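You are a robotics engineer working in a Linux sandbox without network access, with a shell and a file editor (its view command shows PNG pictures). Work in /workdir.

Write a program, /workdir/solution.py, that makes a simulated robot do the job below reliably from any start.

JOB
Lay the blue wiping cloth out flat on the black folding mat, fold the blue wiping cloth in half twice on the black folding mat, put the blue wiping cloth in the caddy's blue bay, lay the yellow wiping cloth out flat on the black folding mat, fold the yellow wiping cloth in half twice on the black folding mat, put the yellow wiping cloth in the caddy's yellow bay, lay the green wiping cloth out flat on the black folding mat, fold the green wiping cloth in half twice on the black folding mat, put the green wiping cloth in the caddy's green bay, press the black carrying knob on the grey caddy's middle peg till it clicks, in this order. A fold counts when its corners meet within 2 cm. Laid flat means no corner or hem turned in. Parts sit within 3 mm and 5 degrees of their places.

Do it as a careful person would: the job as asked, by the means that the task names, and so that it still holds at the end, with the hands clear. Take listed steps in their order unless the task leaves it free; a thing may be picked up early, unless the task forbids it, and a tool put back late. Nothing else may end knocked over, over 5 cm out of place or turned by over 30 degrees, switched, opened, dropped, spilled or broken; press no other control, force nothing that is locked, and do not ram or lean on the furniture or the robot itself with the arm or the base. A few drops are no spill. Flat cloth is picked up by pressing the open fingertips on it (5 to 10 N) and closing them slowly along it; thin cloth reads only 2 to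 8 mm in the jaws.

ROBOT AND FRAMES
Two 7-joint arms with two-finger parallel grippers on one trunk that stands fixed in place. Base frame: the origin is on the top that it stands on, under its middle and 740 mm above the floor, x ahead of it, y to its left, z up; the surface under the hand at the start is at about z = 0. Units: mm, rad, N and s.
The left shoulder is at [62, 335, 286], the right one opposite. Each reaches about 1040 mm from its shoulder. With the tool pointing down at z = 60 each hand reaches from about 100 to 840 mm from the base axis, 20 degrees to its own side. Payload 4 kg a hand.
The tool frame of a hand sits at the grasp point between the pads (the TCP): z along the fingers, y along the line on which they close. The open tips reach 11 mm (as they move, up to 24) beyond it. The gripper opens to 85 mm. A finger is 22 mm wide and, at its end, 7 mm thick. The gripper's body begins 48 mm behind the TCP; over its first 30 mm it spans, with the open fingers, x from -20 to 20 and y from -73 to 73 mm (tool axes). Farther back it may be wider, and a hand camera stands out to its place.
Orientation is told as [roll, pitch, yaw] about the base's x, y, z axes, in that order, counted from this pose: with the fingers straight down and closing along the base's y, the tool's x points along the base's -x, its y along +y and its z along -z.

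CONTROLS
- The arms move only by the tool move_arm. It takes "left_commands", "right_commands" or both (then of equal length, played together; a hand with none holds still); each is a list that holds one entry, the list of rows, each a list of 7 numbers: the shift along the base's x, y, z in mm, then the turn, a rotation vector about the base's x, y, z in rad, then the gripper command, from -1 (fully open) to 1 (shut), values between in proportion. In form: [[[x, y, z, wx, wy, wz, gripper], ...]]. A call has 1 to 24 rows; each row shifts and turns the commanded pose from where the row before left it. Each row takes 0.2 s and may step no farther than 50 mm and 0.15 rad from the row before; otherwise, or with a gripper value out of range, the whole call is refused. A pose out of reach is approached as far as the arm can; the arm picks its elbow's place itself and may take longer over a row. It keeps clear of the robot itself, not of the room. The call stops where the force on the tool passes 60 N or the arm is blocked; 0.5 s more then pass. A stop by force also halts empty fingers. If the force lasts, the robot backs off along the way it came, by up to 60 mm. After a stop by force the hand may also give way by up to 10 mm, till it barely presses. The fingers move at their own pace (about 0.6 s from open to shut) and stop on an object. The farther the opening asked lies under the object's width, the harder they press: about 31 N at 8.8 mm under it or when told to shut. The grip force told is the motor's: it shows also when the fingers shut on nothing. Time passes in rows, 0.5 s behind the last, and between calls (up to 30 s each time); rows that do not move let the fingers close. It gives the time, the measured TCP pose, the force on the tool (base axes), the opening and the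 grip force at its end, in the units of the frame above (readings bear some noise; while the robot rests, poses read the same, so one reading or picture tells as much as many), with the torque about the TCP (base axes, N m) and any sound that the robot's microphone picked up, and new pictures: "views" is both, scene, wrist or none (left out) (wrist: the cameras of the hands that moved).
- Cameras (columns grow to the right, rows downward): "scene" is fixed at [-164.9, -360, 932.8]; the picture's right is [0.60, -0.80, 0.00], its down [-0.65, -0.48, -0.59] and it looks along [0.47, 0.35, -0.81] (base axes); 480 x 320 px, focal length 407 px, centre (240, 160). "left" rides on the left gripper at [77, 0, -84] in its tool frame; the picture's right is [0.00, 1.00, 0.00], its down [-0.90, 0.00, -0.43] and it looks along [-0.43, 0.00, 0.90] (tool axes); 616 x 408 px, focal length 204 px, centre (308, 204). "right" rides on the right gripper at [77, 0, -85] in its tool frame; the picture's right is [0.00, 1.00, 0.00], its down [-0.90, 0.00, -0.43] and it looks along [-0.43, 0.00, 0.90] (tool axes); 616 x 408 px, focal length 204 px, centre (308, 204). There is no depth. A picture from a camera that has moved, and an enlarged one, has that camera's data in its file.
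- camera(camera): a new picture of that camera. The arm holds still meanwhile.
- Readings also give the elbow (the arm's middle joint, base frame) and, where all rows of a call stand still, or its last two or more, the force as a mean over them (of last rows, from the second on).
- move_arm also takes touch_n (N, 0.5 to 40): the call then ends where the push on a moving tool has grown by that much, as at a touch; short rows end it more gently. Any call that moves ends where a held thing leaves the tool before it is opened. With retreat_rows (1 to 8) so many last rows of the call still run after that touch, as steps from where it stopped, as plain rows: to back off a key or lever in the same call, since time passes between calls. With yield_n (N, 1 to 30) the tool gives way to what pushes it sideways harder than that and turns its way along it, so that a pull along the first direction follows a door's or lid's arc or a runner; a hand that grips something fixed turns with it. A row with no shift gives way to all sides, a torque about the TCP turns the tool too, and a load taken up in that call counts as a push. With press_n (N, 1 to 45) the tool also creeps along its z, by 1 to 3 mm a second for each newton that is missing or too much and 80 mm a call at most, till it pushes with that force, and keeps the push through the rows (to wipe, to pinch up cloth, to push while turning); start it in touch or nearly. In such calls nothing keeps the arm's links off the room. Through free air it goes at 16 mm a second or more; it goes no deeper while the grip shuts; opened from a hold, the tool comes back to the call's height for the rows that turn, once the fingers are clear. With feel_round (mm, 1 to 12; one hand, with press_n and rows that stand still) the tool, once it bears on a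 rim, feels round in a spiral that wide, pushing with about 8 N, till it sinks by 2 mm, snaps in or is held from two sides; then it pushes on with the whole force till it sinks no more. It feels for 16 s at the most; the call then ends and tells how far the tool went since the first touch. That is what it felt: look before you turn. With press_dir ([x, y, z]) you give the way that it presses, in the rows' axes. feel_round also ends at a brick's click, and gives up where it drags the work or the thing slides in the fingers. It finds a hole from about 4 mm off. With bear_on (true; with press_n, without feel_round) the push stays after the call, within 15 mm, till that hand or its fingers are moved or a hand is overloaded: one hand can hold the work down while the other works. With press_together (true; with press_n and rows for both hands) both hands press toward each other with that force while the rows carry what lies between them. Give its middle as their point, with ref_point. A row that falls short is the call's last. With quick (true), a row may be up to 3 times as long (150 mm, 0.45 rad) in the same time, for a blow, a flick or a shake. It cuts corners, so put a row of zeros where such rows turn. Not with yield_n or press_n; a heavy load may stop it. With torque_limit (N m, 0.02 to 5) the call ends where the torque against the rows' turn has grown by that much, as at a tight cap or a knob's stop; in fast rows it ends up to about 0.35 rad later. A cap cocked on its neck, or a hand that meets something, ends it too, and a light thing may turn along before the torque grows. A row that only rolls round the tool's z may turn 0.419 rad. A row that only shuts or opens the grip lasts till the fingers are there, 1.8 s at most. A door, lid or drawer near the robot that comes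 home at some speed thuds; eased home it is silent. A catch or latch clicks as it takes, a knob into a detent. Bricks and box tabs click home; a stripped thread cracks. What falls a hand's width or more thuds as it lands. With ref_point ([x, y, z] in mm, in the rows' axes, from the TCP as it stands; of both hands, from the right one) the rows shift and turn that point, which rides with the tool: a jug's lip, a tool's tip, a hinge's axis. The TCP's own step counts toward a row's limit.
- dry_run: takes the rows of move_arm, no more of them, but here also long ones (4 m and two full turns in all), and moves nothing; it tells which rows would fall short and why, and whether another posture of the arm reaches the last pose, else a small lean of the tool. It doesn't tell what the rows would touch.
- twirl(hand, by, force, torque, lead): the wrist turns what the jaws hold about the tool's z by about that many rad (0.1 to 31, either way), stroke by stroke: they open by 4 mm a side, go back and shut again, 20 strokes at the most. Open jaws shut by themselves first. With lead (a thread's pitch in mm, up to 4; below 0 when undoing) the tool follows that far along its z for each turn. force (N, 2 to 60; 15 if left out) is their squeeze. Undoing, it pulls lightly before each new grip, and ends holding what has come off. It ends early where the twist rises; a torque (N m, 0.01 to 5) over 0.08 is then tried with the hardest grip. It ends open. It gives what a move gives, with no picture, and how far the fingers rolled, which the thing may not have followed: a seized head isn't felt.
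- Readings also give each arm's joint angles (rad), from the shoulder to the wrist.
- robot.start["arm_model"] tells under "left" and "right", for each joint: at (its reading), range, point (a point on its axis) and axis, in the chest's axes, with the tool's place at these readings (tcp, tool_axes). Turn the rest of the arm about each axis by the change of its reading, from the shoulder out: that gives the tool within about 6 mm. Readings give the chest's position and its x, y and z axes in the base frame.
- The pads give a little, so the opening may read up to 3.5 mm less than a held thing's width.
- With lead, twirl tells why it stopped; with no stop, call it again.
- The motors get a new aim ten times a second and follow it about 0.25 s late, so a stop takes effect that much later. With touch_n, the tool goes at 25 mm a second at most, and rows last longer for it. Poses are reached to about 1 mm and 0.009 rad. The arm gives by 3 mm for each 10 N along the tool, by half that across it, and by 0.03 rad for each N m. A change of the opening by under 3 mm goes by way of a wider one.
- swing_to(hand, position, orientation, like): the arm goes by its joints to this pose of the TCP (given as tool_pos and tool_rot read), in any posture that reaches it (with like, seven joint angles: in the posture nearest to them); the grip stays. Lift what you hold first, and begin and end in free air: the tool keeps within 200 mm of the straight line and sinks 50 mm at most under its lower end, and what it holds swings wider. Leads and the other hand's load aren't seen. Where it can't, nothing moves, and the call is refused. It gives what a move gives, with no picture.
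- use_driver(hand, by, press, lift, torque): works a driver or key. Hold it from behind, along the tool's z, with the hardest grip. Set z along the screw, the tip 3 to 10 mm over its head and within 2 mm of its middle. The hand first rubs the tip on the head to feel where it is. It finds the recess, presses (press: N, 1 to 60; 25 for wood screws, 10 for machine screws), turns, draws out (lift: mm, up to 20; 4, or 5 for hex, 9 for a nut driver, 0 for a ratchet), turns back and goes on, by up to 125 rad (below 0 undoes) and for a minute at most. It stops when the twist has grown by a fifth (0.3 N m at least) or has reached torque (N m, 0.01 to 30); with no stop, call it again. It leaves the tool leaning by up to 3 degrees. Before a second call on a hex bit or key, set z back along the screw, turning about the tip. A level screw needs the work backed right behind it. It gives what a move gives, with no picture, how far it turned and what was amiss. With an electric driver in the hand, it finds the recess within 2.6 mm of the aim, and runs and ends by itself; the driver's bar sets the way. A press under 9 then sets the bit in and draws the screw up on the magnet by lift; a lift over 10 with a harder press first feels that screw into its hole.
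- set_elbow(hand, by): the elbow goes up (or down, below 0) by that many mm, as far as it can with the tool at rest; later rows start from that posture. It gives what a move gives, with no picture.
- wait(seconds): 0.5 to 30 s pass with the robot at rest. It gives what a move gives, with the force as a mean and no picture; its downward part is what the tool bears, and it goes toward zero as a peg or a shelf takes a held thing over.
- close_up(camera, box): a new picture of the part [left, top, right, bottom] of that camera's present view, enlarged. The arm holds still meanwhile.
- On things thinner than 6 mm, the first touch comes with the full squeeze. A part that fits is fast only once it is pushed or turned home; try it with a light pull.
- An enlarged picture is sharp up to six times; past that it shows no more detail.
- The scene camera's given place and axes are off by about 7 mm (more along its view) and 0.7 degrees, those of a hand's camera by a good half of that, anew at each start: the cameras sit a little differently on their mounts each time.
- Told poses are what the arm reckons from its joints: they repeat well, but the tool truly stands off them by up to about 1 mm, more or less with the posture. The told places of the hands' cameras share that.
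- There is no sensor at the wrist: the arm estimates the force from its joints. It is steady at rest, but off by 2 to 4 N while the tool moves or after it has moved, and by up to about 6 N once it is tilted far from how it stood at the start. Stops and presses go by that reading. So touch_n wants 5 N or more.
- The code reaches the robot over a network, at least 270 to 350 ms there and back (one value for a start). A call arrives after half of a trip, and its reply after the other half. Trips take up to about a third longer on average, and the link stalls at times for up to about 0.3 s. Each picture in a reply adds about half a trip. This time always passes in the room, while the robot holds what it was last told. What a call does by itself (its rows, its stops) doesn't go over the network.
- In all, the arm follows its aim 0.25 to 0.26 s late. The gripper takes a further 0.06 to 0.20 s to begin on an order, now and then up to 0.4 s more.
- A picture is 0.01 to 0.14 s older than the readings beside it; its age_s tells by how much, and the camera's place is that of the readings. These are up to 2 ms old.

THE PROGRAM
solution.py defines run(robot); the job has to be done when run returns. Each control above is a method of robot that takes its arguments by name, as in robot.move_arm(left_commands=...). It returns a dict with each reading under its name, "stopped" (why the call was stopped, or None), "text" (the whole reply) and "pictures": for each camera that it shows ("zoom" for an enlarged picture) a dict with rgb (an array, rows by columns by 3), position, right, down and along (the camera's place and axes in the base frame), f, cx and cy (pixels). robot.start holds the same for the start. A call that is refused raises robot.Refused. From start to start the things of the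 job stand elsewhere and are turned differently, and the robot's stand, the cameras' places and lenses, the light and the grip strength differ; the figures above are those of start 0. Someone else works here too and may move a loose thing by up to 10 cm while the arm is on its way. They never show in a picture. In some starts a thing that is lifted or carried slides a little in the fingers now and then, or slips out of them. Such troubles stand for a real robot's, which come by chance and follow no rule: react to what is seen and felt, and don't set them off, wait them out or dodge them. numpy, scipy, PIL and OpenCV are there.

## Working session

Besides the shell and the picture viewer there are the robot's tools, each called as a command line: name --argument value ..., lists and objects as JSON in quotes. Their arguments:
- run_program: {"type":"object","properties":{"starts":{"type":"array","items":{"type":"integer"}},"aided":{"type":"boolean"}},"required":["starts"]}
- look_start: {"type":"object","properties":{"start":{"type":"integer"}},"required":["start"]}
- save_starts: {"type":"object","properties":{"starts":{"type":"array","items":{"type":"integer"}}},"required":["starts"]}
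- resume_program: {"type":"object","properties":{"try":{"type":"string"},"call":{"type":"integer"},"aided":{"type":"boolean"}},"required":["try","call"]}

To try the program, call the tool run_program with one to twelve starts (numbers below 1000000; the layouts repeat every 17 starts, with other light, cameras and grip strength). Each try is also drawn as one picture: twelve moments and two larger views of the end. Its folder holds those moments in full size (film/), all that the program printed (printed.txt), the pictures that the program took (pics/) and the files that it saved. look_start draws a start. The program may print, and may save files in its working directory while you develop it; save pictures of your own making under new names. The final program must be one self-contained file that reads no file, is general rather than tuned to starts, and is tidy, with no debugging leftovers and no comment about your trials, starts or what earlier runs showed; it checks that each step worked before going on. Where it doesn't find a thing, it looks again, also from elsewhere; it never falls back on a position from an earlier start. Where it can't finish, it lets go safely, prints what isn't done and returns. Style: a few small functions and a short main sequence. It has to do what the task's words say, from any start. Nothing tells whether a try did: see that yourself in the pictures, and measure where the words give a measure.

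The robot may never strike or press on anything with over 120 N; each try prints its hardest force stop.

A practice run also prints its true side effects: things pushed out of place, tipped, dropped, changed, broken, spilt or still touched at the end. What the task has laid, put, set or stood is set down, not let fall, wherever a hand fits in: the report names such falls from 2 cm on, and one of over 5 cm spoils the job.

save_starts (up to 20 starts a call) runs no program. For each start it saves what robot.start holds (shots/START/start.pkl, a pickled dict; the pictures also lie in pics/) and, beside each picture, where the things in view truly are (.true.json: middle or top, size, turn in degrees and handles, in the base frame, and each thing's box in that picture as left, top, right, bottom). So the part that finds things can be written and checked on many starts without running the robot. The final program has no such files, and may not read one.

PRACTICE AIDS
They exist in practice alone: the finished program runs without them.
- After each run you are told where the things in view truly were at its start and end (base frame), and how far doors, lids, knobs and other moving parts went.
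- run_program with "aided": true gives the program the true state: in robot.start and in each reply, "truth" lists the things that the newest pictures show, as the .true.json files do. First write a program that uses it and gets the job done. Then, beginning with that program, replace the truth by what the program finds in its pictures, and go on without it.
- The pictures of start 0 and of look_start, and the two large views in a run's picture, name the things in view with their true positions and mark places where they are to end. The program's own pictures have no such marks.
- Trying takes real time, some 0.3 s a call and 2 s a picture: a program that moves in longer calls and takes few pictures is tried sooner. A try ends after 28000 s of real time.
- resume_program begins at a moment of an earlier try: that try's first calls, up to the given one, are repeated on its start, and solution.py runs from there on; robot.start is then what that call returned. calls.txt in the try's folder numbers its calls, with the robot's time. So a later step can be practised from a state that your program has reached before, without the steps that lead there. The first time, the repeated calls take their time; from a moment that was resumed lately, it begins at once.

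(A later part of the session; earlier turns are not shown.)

```bash
cd /workdir && cat src/a_hands.py src/e_fold.py
```

```text
"""Lays out, folds and stows three wiping cloths, then presses the carrying knob onto the caddy."""
import contextlib
import itertools
import re

import cv2
import numpy as np
from scipy.ndimage import gaussian_filter1d
from scipy.spatial.transform import Rotation

HANDS = ("left", "right")
SIGN = {"left": 1, "right": -1}
SHOULDER = {hand: np.array([62.0, 335.0 * SIGN[hand], 286.0]) for hand in HANDS}
TIP = 24.0  # from the grasp point to the shut fingertips
WRIST = 334.0  # from the fingertips to the wrist joint
NEAREST = 256.0  # how near the wrist can come to its shoulder
UPPER_ARM, FOREARM = 465.0, 350.0  # the left upper arm may not lean back
WRIST_LIMIT = 625.0, 298.0  # a wrist farther ahead or farther left brings the arm to a wall of the room
CAMERA = np.array([-77.0, 0.0, 109.0])  # a hand's camera from its fingertips, at yaw 0
CAMERA_AXES = np.array([[0, 1, 0], [0.903, 0, 0.43], [0.43, 0, -0.903]])
SIDE = 245.0  # of a cloth
FOLD_LINE = 385.0  # how far ahead a fold must lie for both hands to lean over it
WALL = 38.0  # height of the caddy's walls
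HUES = {"blue": (195, 240), "yellow": (40, 70), "green": (105, 165)}
X, Y = np.eye(2)
QUARTER = np.pi / 2


class Failed(Exception):
    """A step could not be done."""


class Missed(Failed):
    """The fingers did not get or keep their hold."""


class Stuck(Exception):
    """The arms keep meeting a force, so that it is not safe to go on."""


def length(vector):
    return np.linalg.norm(vector, axis=-1)


def unit(vector):
    return vector / max(length(vector), 1e-9)


def cross(a, b):
    return a[..., 0] * b[..., 1] - a[..., 1] * b[..., 0]


def across(vector):
    return np.array([-vector[1], vector[0]])


def bearing(vector):
    return np.arctan2(vector[1], vector[0])


def heading(angle):
    return np.array([np.cos(angle), np.sin(angle)])


# ---------------------------------------------------------------- moving
# A pose is [x, y, z of the fingertips, yaw, lean along x, lean along y, gap between the fingers].

def attitude(pose):
    return Rotation.from_rotvec([pose[5], -pose[4], 0]) * Rotation.from_euler("z", pose[3])


def behind(pose, distance):
    """The point on the tool's axis that far behind the fingertips."""
    return pose[:3] + attitude(pose).apply([0, 0, distance])


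def shortening(gap):
    """How much shorter the open fingers are than the shut ones."""
    return 13.5 * (gap / 85) ** 2.7


def within_reach(hand, pose):
    """The pose, leaning as far as it must to keep the arm off the room's walls and the wrist off the shoulder."""
    def cramped():
        wrist = behind(pose, WRIST) - SHOULDER[hand]
        return length(wrist) < NEAREST or (hand == "left" and length(wrist - (0, 0, UPPER_ARM)) < FOREARM)

    pose = pose.copy()
    while (behind(pose, WRIST)[:2] > WRIST_LIMIT).any():
        pose[4:6] += 0.005 * (behind(pose, WRIST)[:2] > WRIST_LIMIT)
    while cramped():
        pose[4:6] += 0.005 * unit((SHOULDER[hand] - behind(pose, WRIST))[:2])
    return pose


def wrist_turn(hand, place, yaw):
    """How far the wrist is from the start of its one full turn."""
    return SIGN[hand] * (yaw - bearing(place - SHOULDER[hand][:2])) % (2 * np.pi)


def wrist_yaw(hand, place, yaw):
    """The same yaw, counted within the wrist's one full turn."""
    return bearing(place - SHOULDER[hand][:2]) + SIGN[hand] * wrist_turn(hand, place, yaw)


class Hands:
    """Moves the hands through poses and takes pictures with their cameras."""

    def __init__(self, robot):
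        self.robot, self.reading, self.clicked, self.stops = robot, robot.start, False, 0
        self.aim = {hand: np.array([0, 0, 0, 0, 0, 0, 85.0]) for hand in HANDS}
        self.aim = {hand: self.measured(hand) for hand in HANDS}
        self.camera_error = {hand: np.zeros((2, 3)) for hand in HANDS}  # as it shows from afar, and more near by

    def measured(self, hand):
        turn = Rotation.from_euler("xyz", self.reading[hand + "_tool_rot"])
        axis = turn.apply([0, 0, -1])
        lean = unit(axis[:2]) * np.arccos(min(1.0, -axis[2]))
        yaw = (Rotation.from_rotvec([-lean[1], lean[0], 0]) * turn).as_rotvec()[2]
        yaw += 2 * np.pi * np.round((self.aim[hand][3] - yaw) / (2 * np.pi))
        return np.r_[self.reading[hand + "_tool_pos"] + TIP * axis, yaw, lean, self.aim[hand][6]]

    def place(self, hand):
        return self.aim[hand][:2].copy()

    def opening(self, hand):
        return self.reading[hand + "_opening"]

    def holding(self, which):
        return all(self.opening(hand) > 0.35 and self.reading[hand + "_finger_force"] > 0.45 for hand in which)

    def to(self, hand, place=None, z=None, yaw=None, lean=None, gap=None):
        """The hand's pose with some of its parts replaced."""
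        pose = self.aim[hand].copy()
        for part, value in ((slice(0, 2), place), (2, z), (3, yaw), (slice(4, 6), lean), (6, gap)):
            if value is not None:
                pose[part] = value
        return pose

    def move(self, paths, step=45.0, least=1, **options):
        """Takes each hand through its list of poses, in rows of at most step mm."""
        fast = step > 50
        tracks = {hand: [self.measured(hand)] for hand in paths}
        for goals in zip(*paths.values()):
            legs = np.array([goal - tracks[hand][-1] for hand, goal in zip(paths, goals)])
            turn = (abs(legs[:, 3]) + length(legs[:, 4:6])).max() / (0.3 if fast else 0.11)
            count = int(np.ceil(max(least, turn, length(legs[:, :3]).max() / step)))
            for hand, goal in zip(paths, goals):
                tracks[hand] += list(np.linspace(tracks[hand][-1], goal, count + 1)[1:])
        rows = {}
        for hand, track in tracks.items():
            track = track[:1] + [within_reach(hand, pose) for pose in track[1:]]
            rows[hand + "_commands"] = [
                np.r_[behind(b, TIP) - behind(a, TIP), (attitude(b) * attitude(a).inv()).as_rotvec(),
                      np.clip(1 - b[6] / 42.5, -1, 1)].tolist() for a, b in zip(track, track[1:])]
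        for first in range(0, len(track) - 1, 24):
            part = {name: [every[first:first + 24]] for name, every in rows.items()}
            self.reading = self.robot.move_arm(**part, **options, **({"quick": True} if fast else {}))
            self.clicked |= bool(re.search(r"heard:.*(snap|click)", self.reading["text"]))
            if self.reading["stopped"]:
                break
        arrived = True
        for hand in paths:
            self.aim[hand] = paths[hand][-1].copy()
            reached = self.measured(hand)[:3]
            if "press_n" in options or self.reading["stopped"] or length(reached - self.aim[hand][:3]) > 12:
                self.aim[hand][:3], arrived = reached, False
        if self.reading["stopped"] and not options and "left the tool" not in self.reading["stopped"]:
            self.aim.update({hand: self.measured(hand) for hand in paths})
            self.stops += 1
            raise (Failed if self.stops < 4 else Stuck)(f"a move was stopped: {self.reading['stopped']}")
        return arrived

    def swing(self, hand, place, z, yaw):
        """Goes there by the joints, with the elbow up."""
        like = [-SIGN[hand] * bearing(place - SHOULDER[hand][:2]), 0.4, 0, 1.6, 0, 1.2,
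                np.pi - wrist_turn(hand, place, yaw)]
        goal = self.to(hand, place, z, wrist_yaw(hand, place, yaw), lean=0)
        pose = within_reach(hand, goal)
        self.reading = self.robot.swing_to(hand=hand, position=behind(pose, TIP).tolist(),
                                           orientation=attitude(pose).as_euler("xyz").tolist(),
                                           like=[float(angle) for angle in like])
        self.aim[hand] = goal

    def travel(self, hand, place, z, yaw, gap=None, lean=0):
        """Takes a hand there, by its joints if it has far to turn or its elbow has sunk."""
        yaw, joints = wrist_yaw(hand, place, yaw), self.reading[hand + "_joint angles"]
        roll = abs(np.pi - wrist_turn(hand, place, yaw) - joints[6])
        sunk = abs(joints[4]) > 0.45 or abs(joints[2]) > 1.2 or (hand == "left" and joints[2] < -0.4)
        if max(abs(yaw - self.aim[hand][3]), roll - 0.8) > 1.2 or sunk:
            self.swing(hand, place, max(z, 150), yaw)
        goal = self.to(hand, place, z, yaw, lean, gap)
        if not np.allclose(goal, self.aim[hand]):
            self.move({hand: [goal]}, step=80 if max(place[1], self.aim[hand][1]) < 330 else 30)

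    def picture(self, hand, point, radius):
        """An enlarged picture of what lies within radius of a point."""
        pose = self.measured(hand)
        square = point + radius * np.array([[1, 1, 0], [1, -1, 0], [-1, 1, 0], [-1, -1, 0]])
        rays = (attitude(pose).inv().apply(square - pose[:3]) - CAMERA) @ CAMERA_AXES.T
        pixels = np.clip((308, 204) + 204 * rays[:, :2] / np.maximum(rays[:, 2:], 1), 0, (616, 408))
        box = [int(edge) for edge in np.r_[pixels.min(0), pixels.max(0)]]
        picture = dict(self.robot.close_up(camera=hand, box=box)["pictures"]["zoom"])
        error = (1, np.interp(pose[2], (80, 306), (1, 0))) @ self.camera_error[hand]
        picture["position"] = picture["position"] - attitude(pose).apply(error)
        return picture


# ---------------------------------------------------------------- folding and stowing

def see_folded(bench, colour, size):
    """The folded cloth, if it has the size that an even fold gives."""
    tag(colour + '_fold')  #D
    cloth = bench.see_cloth(colour, radius=160)
    box = cloth.box
    dbg('FOLDED', box.size, box.filled, box.angle, box.centre, cloth.spread * 100); tr('folded'); tag('')  #D
    if abs(box.size - 5 - size).max() > 9 or box.filled < 0.92:
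        raise Failed(f"a fold of the {colour} cloth is uneven")
    return cloth


def see_corner(hands, hand, colour, guess, outward):
    """The cloth's corner near a guess, as a hand sees it from where it is."""
    tag('corner')  #D
    plan = Plan(hands.picture(hand, np.r_[guess, 4], 45), guess, 45)
    tag('')  #D
    for ring in plan.outlines(plan.coloured(colour), 200):
        dbg('CORNER', ring[(ring @ outward).argmax()], guess); tr('corner')  #D
        return ring[(ring @ outward).argmax()]
    raise Failed(f"a corner of the {colour} cloth is not where it was")


def fold_once(hands, corners):
    """Lifts the cloth by both ends of a middle line, so that its halves hang together, and lays it down."""
    left, right = corners[:2].mean(0), corners[2:].mean(0)
    along = unit(left - right)
    dbg('ACT fold 2')  #D
    hover(hands, {"left": (left - 22 * along, bearing(-along)), "right": (right + 22 * along, bearing(-along))}, 44)
    pinch(hands, HANDS)
    carry(hands, {hand: [hands.to(hand, hands.place(hand) + 2 * SIGN[hand] * along, z) for z in (20, 126)]
                  for hand in HANDS}, 15)
    ahead = (FOLD_LINE - corners[:, 0].mean()) * X
    drape(hands, {hand: hands.place(hand) + ahead for hand in HANDS}, -across(along),
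          [(170, 120), (120, 96), (66, 67), (23, 36), (0, 10)])
    let_go(hands, HANDS)


def jaw(hands, hand, place, z, lean, gap, yaw=None):
    """The pose of a leaning hand that has the tip of its lower finger there."""
    pose = hands.to(hand, place, z, yaw, lean, gap)
    tips = attitude(pose).apply([[0, side * gap / 2, shortening(gap)] for side in (1, -1)])
    pose[:3] -= tips[tips[:, 2].argmin()]
    return pose


def nip(hands, hand, edge, inward, tilt):
    """Scoops up a folded edge with one finger and shuts the other on it; tilting keeps thick layers from shearing."""
    hover(hands, {hand: (edge, closing_yaw(hand, edge, inward))}, 30, 0.3 * inward)
    for deeper, height in ((0, 10), (5, 9), (10, 8), (15, 7)):
        course = ((-12, 25, 30, 0), (-12, 3.6, 30, 0), (3, 3.6, 30, 0), (3, 3.6, 30, 0), (9, height, 26, 0.5),
                  (12, height + 1, 22, 1), (14, height, 0, 1), (14, height, 0, 1))
        hands.move({hand: [jaw(hands, hand, edge + (ahead + deeper) * inward, z, (0.3 + part * tilt) * inward, gap)
                           for ahead, z, gap, part in course]}, least=3)
        dbg('GRIP', hands.opening(hand)); tr('grip')  #D
        if hands.holding([hand]):
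            return
        let_go(hands, [hand], 30)
    raise Missed("the fingers did not get the fold")


def pat(hands, hand, places, z):
    """Presses the cloth down at these places with the shut fingers."""
    hands.move({hand: [hands.to(hand, place, z + up, lean=0, gap=0) for place in places for up in (50, 14, 0, 0, 50)]},
               least=2)


def clamp(hands, hand, cloth, colour, side, along, entry, place):
    """Takes all layers of the cloth's right edge, which the other hand raises by its far end.

    The lower finger goes in under it, and slides along to its place; both are measured from the near end."""
    other = HANDS[hand == "left"]
    nipped, corner, lean = hands.place(other), cloth.farthest(-side - along) + 8 * side, 0.75 * along
    carry(hands, {other: [hands.to(other, nipped - 12 * side + 10 * along, 70, lean=-0.6 * side - 0.25 * along)]}, 15)
    hands.travel(hand, corner + 45 * side - 30 * along, 70, bearing(side), 60, lean)
    corner, yaw = see_corner(hands, hand, colour, corner, -side - along), hands.aim[hand][3]
    entry, place = (corner + offset * side + 22 * along for offset in (entry, place))
    hands.move({hand: [jaw(hands, hand, entry - 40 * along, 11, lean, 60, yaw - 0.35 * SIGN[hand])]}, step=20)
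    hands.move({hand: [jaw(hands, hand, entry, 11, lean, 60), jaw(hands, hand, place, 11, lean, 60, yaw)]}, step=8)
    tag('z'); hands.picture(hand, hands.measured(hand)[:3], 70) if V.get('pics') else 0; tag(''); tr('in')  #D
    hands.move({hand: [jaw(hands, hand, place, 11, lean, gap) for gap in (45, 30, 15, 0, 0)],
                other: [hands.to(other, nipped + (8 - 0.3 * z) * side + 8 * along, z) for z in (55, 42, 30, 20, 15)]},
               least=2)
    let_go(hands, [other], 30)
    hands.move({other: [hands.to(other, nipped + 80 * side + 80 * along, 160, lean=0)]})
    tag('z'); hands.picture(hand, hands.measured(hand)[:3], 70) if V.get('pics') else 0; tag('')  #D
    dbg('CLAMP', hands.opening(hand), hands.place(hand)); tr('clamp')  #D
    if not hands.holding([hand]):
        raise Missed("the fingers did not get round the layers")


def fold_again(hands, strip, colour):
    """Takes the strip's right end over onto its left end, corner on corner."""
    side, along = strip.box.axes
    nip(hands, "left", strip.nearest(strip.farthest(side - along) + 22 * along), -side, 0)
    clamp(hands, "right", strip, colour, side, along, 56, 24)
    hands.travel("left", np.array([560.0, 280.0]), 200, QUARTER)
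    carry(hands, {"right": [hands.to("right", hands.place("right") + ahead * along, z, lean=lean * along)
                            for ahead, z, lean in ((20, 55, 0.75), (72, 85, 0.5), (122, 80, 0.2), (168, 58, -0.2))]}, 15)
    end = see_corner(hands, "right", colour, strip.farthest(along - side), along - side) + 32 * side - 18 * along
    carry(hands, {"right": [hands.to("right", end - back * along, z, lean=lean * along)
                            for back, z, lean in ((30, 55, -0.2), (0, 14, -0.5))]}, 15)
    dbg('END', end); tr('end')  #D
    hands.move({"right": [hands.to("right", end + ahead * along, z, gap=20)
                          for ahead, z in ((0, 14), (25, 25), (40, 100))]}, least=3)
    tr('end')  #D
    pat(hands, "right", [end + 12 * along + aside * side for aside in (0, -22)], 7)


def stow(hands, bench, pack, colour, label):
    """Takes the folded cloth by both its far folds and draws it over a wall into its bay, which keeps the layers taut."""
    side, along = pack.box.axes
    way, sideways = label.axes if bench.bays[colour][0] > 0 else label.axes[::-1]
    dbg('ACT stow')  #D
    hands.travel("left", pack.centre + 100 * side + 240 * along, 150, bearing(-along))
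    nip(hands, "right", pack.farthest(side - along), unit(along - side), 0.6)
    clamp(hands, "left", pack, colour, -along, -side, 66, 58)
    carry(hands, {"left": [hands.to("left", hands.place("left") - back * side, z, lean=-lean * side)
                           for back, z, lean in ((25, 60, 0.75), (60, 120, 0.6), (80, 175, 0.4))]}, 15)
    park(hands, "right")
    middle = label.centre + 6 * way
    yaw = wrist_yaw("left", middle, label.angle - QUARTER * (1 + round(way[1])))
    course = [hands.to("left", middle + ahead * way, z, yaw, lean * way) for ahead, z, lean in
              ((104, 175, 0.7), (104, 135, 0.7), (50, 105, 0.7), (10, 72, 0.7), (-22, 36, 0.65), (-36, 12, 0.45))]
    carry(hands, {"left": course[:2]}, 20)
    tr('up')  #D
    carry(hands, {"left": course[2:]}, 12)
    let_go(hands, ["left"], 20)
    tr('laid')  #D
    pat(hands, "left", [middle - 54 * way, label.centre + 48 * (way + sideways)], 9)


def check_stowed(hands, colour, label):
    """The folded cloth must cover the label, lettering and all, and stand out little beyond it."""
    tag(colour + '_bay')  #D
    plan = Plan(look(hands, "left", label.centre, 130, height=240, turned=1), label.centre, 130, z=10)
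    mask = plan.coloured(colour)
    rings, covered = plan.outlines(mask, 5000), mask[label.holds(plan.points, -8)].mean()
    tr('bay'); tag('')  #D
    if rings: dbg('STOWED', Box(rings[0]).size, Box(rings[0]).filled, Box(rings[0]).centre - label.centre, covered, Cloth(plan, rings[0]).roughness(label.centre, 90))  #D
    if not (rings and covered > 0.97 and label.holds(rings[0], 22).all() and Box(rings[0]).size.max() < 142):
        raise Failed(f"the {colour} cloth does not lie folded in its bay")


def take_from_caddy(hands, bench, colour, chance):
    """Brings a cloth that lies badly in or on the caddy back to the mat."""
    park(hands, "right")
    for _ in range(5):
        tag(colour + '_back')  #D
        plan = Plan(look(hands, "left", bench.caddy, 200, turned=1), bench.caddy, 170, z=10)
        tag('')  #D
        mask, local = plan.coloured(colour), (plan.points - bench.caddy) @ bench.axes.T
        off_label = abs(local - bench.bays[colour]).max(2)
        strays = mask & (off_label > 68)
        if strays.sum() < 900 and mask[off_label < 52].mean() < 0.93:
            return
        room = np.minimum(cv2.distanceTransform(np.uint8(mask), cv2.DIST_L2, 3), 22) ** 4 * (1 + 4 * strays)
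        room = np.float64(room * (abs(abs(local) - 82) < (48, 60)).all(2)).ravel() + 1e-9
        place = chance.choice(plan.points.reshape(-1, 2), p=room / room.sum())
        try:
            hover(hands, {"left": (place, QUARTER)}, 44)
            hands.move({"left": [hands.to("left", z=5)]}, step=5, touch_n=6)
            pinch(hands, ["left"], hands.aim["left"][2])
            carry(hands, {"left": [hands.to("left", z=290), hands.to("left", bench.work - 100 * X, 290)]}, 30)
            drape(hands, {"left": bench.work + 60 * X}, X, [(213, 188), (76, 115), (0, 20)])
        except Failed:
            pass
        set_down(hands)


def fold_and_stow(hands, bench, colour, corners):
    """Folds the flat cloth and stows it; a step that misses is done again as long as the cloth lies evenly."""
    def second_fold():
        fold_again(hands, see_folded(bench, colour, (SIDE / 2, SIDE + 4)), colour)

    def into_bay():
        label = clear_bay(hands, bench, colour)
        stow(hands, bench, see_folded(bench, colour, (SIDE / 2, SIDE / 2)), colour, label)
        check_stowed(hands, colour, label)

    fold_once(hands, corners)
    steps = [second_fold, into_bay]
    for _ in range(6):
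        try:
            steps[0]()
            del steps[0]
        except Missed as trouble:
            dbg('FAILED', trouble)  #D
            set_down(hands)
        if not steps:
            return
    raise Failed(f"the fingers kept missing the {colour} cloth")


def put_away(hands, bench, colour, chance):
    """Lays one cloth flat, folds it and stows it, beginning anew if a step goes wrong."""
    for _ in range(V['tries']):
        try:
            corners = lay_flat(hands, bench, colour, chance)
            vary_fold()  #D
            return fold_and_stow(hands, bench, colour, corners)
        except (Failed, hands.robot.Refused) as trouble:
            dbg('FAILED', trouble)  #D
            reason = trouble
            set_down(hands)
            take_from_caddy(hands, bench, colour, chance)
    raise Failed(reason)
```

```bash
cd /workdir && cat src/d_cloth.py src/f_knob.py
```

```text
# ---------------------------------------------------------------- handling cloth

def hover(hands, spots, gap, lean=np.zeros(2)):
    """Brings each hand over its spot (place, yaw); the left turns first and then comes in from its side."""
    for hand in HANDS:
        if hand not in spots or (hand == "left" and len(spots) == 2):
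            park(hands, hand)
    for hand in sorted(spots, reverse=True):
        place, yaw = spots[hand]
        if hand == "left" and len(spots) == 2:
            hands.travel(hand, np.array([place[0], max(place[1], spots["right"][0][1] + 260)]), 150, yaw, gap, -lean)
            hands.move({hand: [hands.to(hand, place, 90)]})
        else:
            hands.travel(hand, place, 90, yaw, gap, lean)


def closing_yaw(hand, place, way):
    """The handier of the two yaws at which the fingers close along that way."""
    return min(bearing(across(way)), bearing(-across(way)), key=lambda yaw: abs(wrist_turn(hand, place, yaw) - 2.8))


def knead(hands, which, gaps, z=4.0, drift=np.zeros(2)):
    """Presses the fingertips on what lies under them and takes them slowly through these gaps."""
    steps = [hands.aim[which[0]][6]] * 2
    for gap in gaps + 2 * gaps[-1:]:
        steps += [*np.linspace(steps[-1], gap, round(abs(gap - steps[-1]) / 7) + 1)[1:], gap]
    heights = z - np.maximum(shortening(np.array(steps)) - min(steps[0], 2), 0)
    hands.move({hand: [hands.to(hand, z=heights[0] + up) for up in (20, 0)] for hand in which}, step=35, least=2)
    hands.move({hand: [hands.to(hand, hands.place(hand) + gap * drift + row % 2 * 1.5 * heading(hands.aim[hand][3]),
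                                heights[row], gap=gap) for row, gap in enumerate(steps)] for hand in which}, press_n=7)


def pinch(hands, which, z=4.0):
    knead(hands, which, [0], z)
    if any(5 < hands.opening(hand) < 10 for hand in which):
        dbg('THICK', [hands.opening(h) for h in which], [hands.reading[h + '_finger_force'] for h in which])  #D
        hands.move({hand: [hands.to(hand, hands.place(hand) + row % 2 * 1.5 * heading(hands.aim[hand][3]))
                           for row in range(10)] for hand in which}, press_n=5)
    dbg('PINCHED', [hands.opening(h) for h in which], [hands.reading[h + '_finger_force'] for h in which])  #D
    if not hands.holding(which):
        raise Missed("the fingers did not get the cloth")


def carry(hands, paths, step):
    if not hands.move(paths, step=step) or not hands.holding(paths):
        dbg('LOST', [hands.opening(h) for h in paths], [hands.reading[h + '_finger_force'] for h in paths])  #D
        raise Missed("a hand lost its hold or was stopped on the way")


def drape(hands, ends, way, course):
    """Lowers what hangs from the hands while drawing it that way, through points (distance to the end, height)."""
    paths = {hand: [hands.to(hand, end - way * back, z) for back, z in course] for hand, end in ends.items()}
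    carry(hands, {hand: path[:1] for hand, path in paths.items()}, 22)
    tr('up')  #D
    carry(hands, {hand: path[1:] for hand, path in paths.items()}, 20)


def let_go(hands, which, gap=44):
    """Opens the fingers and takes them up."""
    paths = {hand: [hands.to(hand, z=hands.aim[hand][2] + up, gap=gap) for up in (2, 30, 100)] for hand in which}
    if not hands.move(paths, least=3):
        hands.move({hand: path[1:] for hand, path in paths.items()}, least=3)


def set_down(hands):
    """After a step went wrong: lowers whatever is still held and lets go of it."""
    busy = [hand for hand in HANDS if hands.aim[hand][6] < 1]
    high = [hand for hand in busy if hands.aim[hand][2] > 25]
    if any(hands.holding([hand]) for hand in high):
        hands.move({hand: [hands.to(hand, z=min(70, hands.aim[hand][2]))] for hand in high}, step=30)
        hands.move({hand: [hands.to(hand, z=20)] for hand in high}, step=5, touch_n=8)
    if busy:
        let_go(hands, busy)


# ---------------------------------------------------------------- laying out flat

def clearance(poses):
    """The room between two upright hands, each given as (x, y, yaw)."""
    discs = np.array([[0, 0, 55], [0, 52, 18], [0, -52, 18], [-82, 0, 22]])
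    a, b = (pose[:2] + discs[:, :2] @ [heading(pose[2]), across(heading(pose[2]))] for pose in poses)
    return (length(a[:, None] - b) - discs[:, 2:] - discs[:, 2]).min()


def plan_lift(bench, grips, way):
    """For an edge in each hand: the cost and the courses that bring the hands side by side, ready to draw that way."""
    spots = {hand: grip[0] for hand, grip in grips.items()}
    chord, middle = spots["left"] - spots["right"], (spots["left"] + spots["right"]) / 2
    turn = np.arctan2(chord[0], chord[1])
    if abs(turn) > 1.85 or any(length(spots[hand] - SHOULDER[hand][:2]) > 700 for hand in HANDS):
        return None
    parts = np.linspace(0, 1, 5)
    middles = np.linspace(middle, bench.work - 60 * way, 5)
    halves = heading(bearing(chord) + parts * turn).T * length(chord) / 2
    options = {hand: [] for hand in HANDS}
    for hand, skew, flip in itertools.product(HANDS, (0, 0.3, -0.3, 0.6, -0.6), (0, np.pi)):
        edge, places = bearing(grips[hand][1]), middles + SIGN[hand] * halves
        untwist = (bearing(across(way)) - edge - turn + np.pi) % (2 * np.pi) - np.pi
        yaws = wrist_yaw(hand, spots[hand], edge + skew + flip) + parts * (turn + np.clip(untwist, -1, 1))
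        visited = np.r_[places, [places[-1] - 180 * way, places[-1] + 160 * way]] - SHOULDER[hand][:2]
        wrist = SIGN[hand] * (np.r_[yaws, yaws[-1], yaws[-1]] - bearing(visited.T))
        lean = within_reach(hand, np.r_[spots[hand], 0, 0, 0, 0, 0])[4:6]
        tilt = abs(cross(heading(yaws[0]), lean))
        if abs(wrist - np.pi).max() < np.pi - 0.3 and tilt < 0.12 and length(lean) < 0.4:
            options[hand].append((abs(skew) + 6 * tilt + 0.05 * abs(wrist[0] - 2.2), np.c_[places, yaws]))
    pairs = sorted(itertools.product(*options.values()), key=lambda pair: pair[0][0] + pair[1][0])
    for (cost_left, left), (cost_right, right) in pairs:
        if min(map(clearance, zip(left, right))) > 14:
            return cost_left + cost_right + 0.3 * abs(turn), way, {"left": left, "right": right}
    return None


def likely_hems(cloth):
    """Stretches of the outline, as (promise, first point, last point), that may be one hem of the cloth."""
    count = len(cloth.ring)
    for first, last in itertools.permutations(cloth.corners, 2):
        distance, arc = length(first.point - last.point), (last.index - first.index) % count
        full = np.interp(distance, (152, 215, 236), (0, 0.45, 1))
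        fits = 0.03 if distance > SIDE + 12 else 0.2 + 1.8 * min(1, distance / arc) ** 14 * full
        if 140 < arc < 0.55 * count:
            yield (first.trust + 0.05) * (last.trust + 0.05) * fits, first.index + 21, first.index + arc - 21
    for corner, arc in itertools.product(cloth.corners, (150, -150, 175, -175, 200, -200)):
        straight = length(cloth.ring[(corner.index + arc) % count] - corner.point) / abs(arc)
        promise = (corner.trust + 0.05) * 0.35 * min(straight, 1) ** 6 * np.sqrt(abs(arc) / 200)
        yield promise, *sorted((corner.index + 21 * np.sign(arc), corner.index + arc))


def choose_lift(bench, cloth, held_last, chance):
    """The most promising lift that the hands can do, as (way, courses, length between the hands if it shows)."""
    best, least = None, 0.015 if cloth.spread < 0.42 and len(held_last) != 1 else 0.0005
    for promise, first, last in sorted(likely_hems(cloth), reverse=True):
        grips = cloth.grip(first), cloth.grip(last)
        promise *= (1, 0.6, 0.05 if cloth.spread < 0.85 else 0.3)[sum(any(length(place - old) < 55 for old in held_last) for place, _ in grips)]
        promise *= 0.2 ** sum(bench.straddles(*grip) for grip in grips)
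        if promise < least or min(abs(place - bench.caddy).max() for place, _ in grips) < 205:
            continue
        for order, way in ((grips, -X), (grips[::-1], X)):
            lift = plan_lift(bench, dict(zip(HANDS, order)), way)
            worth = lift and promise * np.exp(-0.4 * lift[0]) * chance.uniform(0.7, 1)
            if lift and worth > least:
                span = length(grips[0][0] - grips[1][0])
                best, least = (way, lift[2], span if span > max(190, 0.95 * (last - first)) else None), worth
                note = promise, lift[0], grips[0][0], grips[1][0], span, last - first  #D
    if best: dbg('PAIR', *note)  #D
    return best


def shake(hands):
    swings = (50, -50, 50, -50, 50, -50, 50, -50, -50, 50, 50, 0, 0, 0, 0, 0)
    carry(hands, {hand: [hands.to(hand, hands.place(hand) + swing * X) for swing in swings] for hand in HANDS}, 125)


def hang_and_lay(hands, bench, way, courses, span):
    """Lifts the cloth that both hands hold by an edge, lays it out and tells where it let go.

    The lower hem lands beside the mat, whose edge then catches and opens whatever is tucked under."""
    carry(hands, {hand: [hands.to(hand, pose[:2], z, pose[2]) for pose, z in zip(course, (110, 200, 250, 275, 285))]
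                  for hand, course in courses.items()}, 35)
    if span is None:
        hands.move({hand: [hands.to(hand, bench.work - 60 * way + SIGN[hand] * 135 * Y)] for hand in HANDS},
                   step=4, touch_n=5)
        span = length(hands.place("left") - hands.place("right")) - 6
    dbg('SPAN', span, way); tr('up')  #D
    if span > 260 and hands.holding(["right"]):
        let_go(hands, ["left"])
        park(hands, "left")
        return trail(hands, bench)
    shake(hands)
    landing = (bench.mat.centre - bench.work) @ way - bench.mat.size[0] / 2 - 50
    for course in ([(landing, 245), (landing, 200)],
                   [(landing + 65, 150), (landing + 135, 90), (landing + 185, 52), (65, 35), (100, 10)]):
        carry(hands, {hand: [hands.to(hand, bench.work + ahead * way + SIGN[hand] * span / 2 * Y, z)
                             for ahead, z in course] for hand in HANDS}, 22)
    let_go(hands, HANDS)
    return [hands.place(hand) for hand in HANDS]


def lift_and_lay(hands, bench, way, courses, span):
    """Lays the cloth anew by two points; if one slips, the other hand draws it out rather than leave a heap."""
    hover(hands, {hand: (course[0, :2], course[0, 2]) for hand, course in courses.items()}, 44)
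    pinch(hands, HANDS)
    try:
        return hang_and_lay(hands, bench, way, courses, span)
    except Missed:
        back = bench.work - (hands.place("left") + hands.place("right")) / 2
        hands.move({hand: [hands.to(hand, hands.place(hand) + back + 100 * np.sign(back[0]) * X, 25)]
                    for hand in HANDS if hands.aim[hand][6] < 1}, step=22)
        raise


def trail(hands, bench):
    """Lets the cloth hang from the right hand and draws it out slantwise over the mat."""
    way = unit(Y - X)
    end, place = bench.work + 135 * way, hands.place("right")
    turn = np.clip(wrist_turn("right", place, hands.aim["right"][3]), 1.2, 5)
    carry(hands, {"right": [hands.to("right", z=max(200, hands.aim["right"][2])),
                            hands.to("right", end - 310 * way, 350, 0.5 - turn)]}, 35)
    drape(hands, {"right": end}, way, [(313, 308), (263, 284), (110, 199), (33, 101), (0, 8)])
    let_go(hands, ["right"])
    return [end]


def draw_onto_mat(hands, bench, cloth, chance):
    """Takes the cloth by one corner; slides it onto the mat, or lays it anew if it is there already."""
    toward = np.zeros(2) if bench.mat.holds(cloth.centre, -20) else unit(bench.work - cloth.centre)

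    def promise(choice):
        place, way = cloth.grip(choice[1])
        lean = within_reach("right", np.r_[place, 0, 0, 0, 0, 0])[4:6]
        awkward = (6 * abs(cross(way, lean)) + length(lean) + bench.straddles(place, way)
                   + 3 * (abs(place - bench.caddy).max() < 205))
        return choice[0] + (place - cloth.centre) @ toward / 150 - awkward + chance.uniform(0, 0.3)

    choices = [(corner.trust, corner.index + side) for corner in cloth.corners for side in (21, -21)]
    place, way = cloth.grip(max(choices + [(0.1, index) for index in range(0, len(cloth.ring), 30)], key=promise)[1])
    hover(hands, {"right": (place, closing_yaw("right", place, across(way)))}, 44)
    pinch(hands, ["right"], 3)
    if not toward.any():
        return trail(hands, bench)
    end = bench.work + 105 * toward
    yaw = np.clip(hands.aim["right"][3], -5, -0.3)
    carry(hands, {"right": [hands.to("right", place + 20 * toward, 60), hands.to("right", end - 20 * toward, 60, yaw),
                            hands.to("right", end, 12, yaw)]}, 25)
    let_go(hands, ["right"])
    return [end]


def smooth(hands, bench, corners, goals):
    """Presses on the tips of two opposite corners with the shut fingers and strokes them to their places."""
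    def on_mat(corner):
        places = corner.front + np.arange(11, 120)[:, None] * corner.inward
        return places[bench.mat.holds(places, -3).argmax()]

    pairs = dict(zip(HANDS, sorted(zip(corners, goals), key=lambda pair: -pair[1][1])))
    hover(hands, {hand: (on_mat(corner), SIGN[hand] * QUARTER) for hand, (corner, _) in pairs.items()}, 0)
    hands.move({hand: [hands.to(hand, z=25), hands.to(hand, z=5)] for hand in HANDS}, step=35, least=2)
    hands.move({hand: [hands.to(hand), hands.to(hand, hands.place(hand) + goal - corner.ideal - corner.inward)]
                for hand, (corner, goal) in pairs.items()}, step=8, least=3, press_n=6)
    hands.move({hand: [hands.to(hand, z=110)] for hand in HANDS})


def iron(hands, bench, cure, fold, inward, depth=0.0):
    """Opens what is turned in or pleated at a point of the outline, and presses its crease flat.

    A flap on top is swept out by one finger while the other pins the cloth. A small one underneath is scooped up,
    and stays behind when the fingers open again. A pleat is spread along the hem."""
    hand = "left" if fold[1] > bench.work[1] + 60 else "right"
    yaw = closing_yaw(hand, fold, across(inward) if cure == "spread" else inward)
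    if cure == "swept":
        hover(hands, {hand: (fold + (depth + 20) * inward, yaw)}, 0, -0.05 * inward)
        knead(hands, [hand], [min(2 * depth + 28, 80)], drift=-inward / 2)
    elif cure == "scooped":
        hover(hands, {hand: (fold + inward, yaw)}, 32)
        knead(hands, [hand], [8, 36])
    else:
        hover(hands, {hand: (fold + 8 * inward, yaw)}, 12)
        knead(hands, [hand], [56])
    hands.move({hand: [hands.to(hand, z=30)] + [hands.to(hand, fold, z, gap=0) for z in (30, 30, 9, 2, 2, 60)]},
               least=2)


class Square:
    """A cloth that lies nearly open: its corners, matched to their places on the mat."""

    def __init__(self, bench, cloth, corners):
        self.goals = bench.work + SIDE / 2 * np.array([[1, 1], [-1, 1], [-1, -1], [1, -1]]) @ bench.mat.axes
        self.corners = min((corners[k:] + corners[:k] for k in range(4)),
                           key=lambda order: length([corner.ideal for corner in order] - self.goals).sum())
        self.points = points = np.array([corner.ideal for corner in self.corners])
        self.dent = cloth.dent(corners)
        sides, diagonals = length(points - np.roll(points, 1, 0)), length(points[:2] - points[2:])
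        self.misses = length(points - self.goals).reshape(2, 2).sum(0) - diagonals
        self.placed = (sides.min() > SIDE - 11 and diagonals.min() > 1.414 * SIDE - 10 and abs(cloth.box.angle) < 0.15
                       and bench.mat.holds(cloth.ring, -4).all() and all(corner.sharp for corner in corners))
        self.flat = self.placed and cloth.spread > 0.96 and self.dent[0] < 6
        dbg('SQUARE', sum(c.sharp for c in corners), sides, diagonals, length(points - self.goals), cloth.spread, cloth.creases[:, 2].max(), 'dent', self.dent[0], [c.feat for c in self.corners])  #D

    def untucked(self, cloth, held):
        """Whether nothing seems to lie underneath, where pressing would crease it, after a lay by these points."""
        def clean(hem, slack):
            corners = [self.corners[slot] for slot in hem]
            return (length(corners[0].ideal - corners[1].ideal) > SIDE - slack
                    and all(corner.sharp or cloth.shows_flap(corner) for corner in corners))

        order = np.argsort(length(self.points - np.mean(held, axis=0)))
        return cloth.spread > 0.88 and clean(order[2:], 11) and (clean(order[:2], 16) or length(held[0] - held[-1]) > 187)


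def touch_up(hands, bench, cloth, square, done, chance):
    """Does the next thing that a nearly open cloth needs, if any is left; done lists what it has had so far."""
    blunt = [slot for slot, corner in enumerate(square.corners) if not corner.sharp]
    deeds, (depth, dent, inward) = [deed for deed, _ in done], square.dent
    if depth > 5.5 and cloth.spread > 0.96 and deeds[-1:] == ["smoothed"] and "spread" not in deeds:
        done.append(("spread", []))
        dbg('ACT spread', int(depth), cloth.roughness(dent, 25))  #D
        iron(hands, bench, "spread", dent, inward)
        return True
    for slot in blunt:
        corner, had = square.corners[slot], [deed for deed, slots in done if slot in slots]
        shows = cloth.shows_flap(corner)
        if had[-1:] == ["smoothed"] or (not had and shows and corner.missing > 12):
            cures = ["swept", "scooped"] if shows or chance.random() < 0.2 else ["scooped", "swept"]
            cure = next((cure for cure in cures if cure not in had), None)
            if not cure or (cure == "scooped" and corner.missing > 13):
                return False
            done.append((cure, [slot]))
            dbg('ACT', 'top' if cure == 'swept' else 'under', slot, int(corner.missing), int(shows))  #D
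            iron(hands, bench, cure, corner.front, corner.inward, np.clip(corner.missing, 14, 30))
            return True
    if len(done) > 11 or deeds[-3:] == 3 * ["smoothed"]:
        return False
    first = max((0, 1), key=lambda k: square.misses[k] + 25 * (k in blunt or k + 2 in blunt)
                - 200 * (done[-1:] == [("smoothed", [k, k + 2])]))
    done.append(("smoothed", [first, first + 2]))
    dbg('ACT smooth', first)  #D
    smooth(hands, bench, square.corners[first::2], square.goals[first::2])
    return True


def lay_flat(hands, bench, colour, chance):
    """Works on the cloth till it lies flat and square on the mat, and returns its corners."""
    done, held, doubts = [], [], 0
    for _ in range(V['rounds']):
        tag(colour + '_see', colour)  #D
        cloth = bench.see_cloth(colour)
        corners = cloth.square()
        tr('see'); vary_lay(); tag('')  #D
        square = corners and Square(bench, cloth, corners)
        if square and square.flat:
            return square.points
        try:
            ready = square and (done or not held or square.untucked(cloth, held) or doubts > 1 and cloth.spread > 0.88)
            doubts = 0 if ready else doubts + (cloth.spread > 0.88)
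            if ready and touch_up(hands, bench, cloth, square, done, chance):
                continue
            lift = bench.mat.holds(cloth.centre, 10) and choose_lift(bench, cloth, [] if done else held, chance)
            dbg('ACT', *(('lift',) if lift else ('draw',)))  #D
            done = []
            held = lift_and_lay(hands, bench, *lift) if lift else draw_onto_mat(hands, bench, cloth, chance)
        except (Failed, hands.robot.Refused) as trouble:
            dbg('FAILED', trouble)  #D
            set_down(hands)
    raise Failed(f"the {colour} cloth would not lie flat")


# ---------------------------------------------------------------- the knob

def over_knob(hands, place, z, gap):
    """The left hand's pose for a knob at that place; it leans so that the elbow keeps off the room's wall."""
    return hands.to("left", place + 2 * Y, z, QUARTER, 0.27 * Y, gap)


def has_knob(hands):
    return 31 < hands.opening("left") < 39


def pick_knob(hands, bench):
    for _ in range(4):
        tag('knob', 'black carry')  #D
        knob = bench.see_knob()
        dbg('KNOB', knob); tr('knob'); tag('')  #D
        hands.move({"left": [over_knob(hands, knob, z, 56) for z in (100, 62)]})
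        if hands.move({"left": [over_knob(hands, knob, 40, 56)]}, step=5, touch_n=10) or hands.aim["left"][2] < 44:
            hands.move({"left": [hands.to("left", gap=0)]}, least=3)
            hands.move({"left": [hands.to("left", z=110)]}, step=25)
            if has_knob(hands):
                return
        let_go(hands, ["left"], 56)
    raise Failed("the knob could not be picked up")


def lower_knob(hands, place, above, lowest):
    """Brings the knob over a place and down till it bears on something."""
    hands.move({"left": [over_knob(hands, place, z, 0) for z in (110, above)]}, step=25)
    hands.move({"left": [hands.to("left", z=lowest)]}, step=3, touch_n=6)


def stand_knob_aside(hands, bench):
    """Stands the held knob in the bay that has no label."""
    lower_knob(hands, bench.caddy - sum(bench.bays.values()) @ bench.axes, 55, 36)
    let_go(hands, ["left"], 56)


def clear_bay(hands, bench, colour):
    """Finds a bay, and takes the knob out of it if it stands there."""
    for _ in range(4):
        tag('bay')  #D
        knob = bench.see_knob()
        if abs(bench.axes @ (knob - bench.caddy) - bench.bays[colour]).max() > 82:
            return bench.see_bay(colour, around(bench.caddy - 20 * Y, 70))
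        pick_knob(hands, bench)
        stand_knob_aside(hands, bench)
        tag('', colour)  #D
    raise Failed(f"the knob is in the {colour} bay")


def press_knob_on(hands, bench):
    """Sets the knob on the peg and presses till the click is heard."""
    for _ in range(5):
        pick_knob(hands, bench)
        tag('peg')  #D
        peg = bench.see_peg()
        dbg('PEG', peg); tag('')  #D
        hands.clicked = False
        lower_knob(hands, peg, 100, 72)
        for options in ({"press_n": 25, "feel_round": 6}, {"press_n": 40, "feel_round": 10}):
            if has_knob(hands) and not hands.clicked:
                hands.move({"left": [hands.measured("left")]}, least=3, press_dir=[0, 0, -1], **options)
        tr('felt')  #D
        if hands.clicked:
            return let_go(hands, ["left"], 60)
        hands.move({"left": [hands.to("left", z=110)]}, step=5)
        if has_knob(hands):
            stand_knob_aside(hands, bench)
    raise Failed("the knob did not click onto the peg")


# ---------------------------------------------------------------- the job

def run(robot):
    hands, chance = Hands(robot), np.random.default_rng(0)
    to_do = [f"folding and stowing the {colour} cloth" for colour in HUES] + ["pressing the knob on"]
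    try:
        bench = Bench(hands)
        for colour in V['colours']:
            put_away(hands, bench, colour, chance)
            to_do.pop(0)
        press_knob_on(hands, bench)
        dbg('DONE'); tag('final'); look(hands, "left", bench.caddy, 190, turned=1)  #D
    except (Failed, Stuck, robot.Refused) as trouble:
        print(f"Stopped: {trouble}. Not done: {', '.join(to_do)}.")
        with contextlib.suppress(Failed, Stuck, robot.Refused):
            set_down(hands)
```

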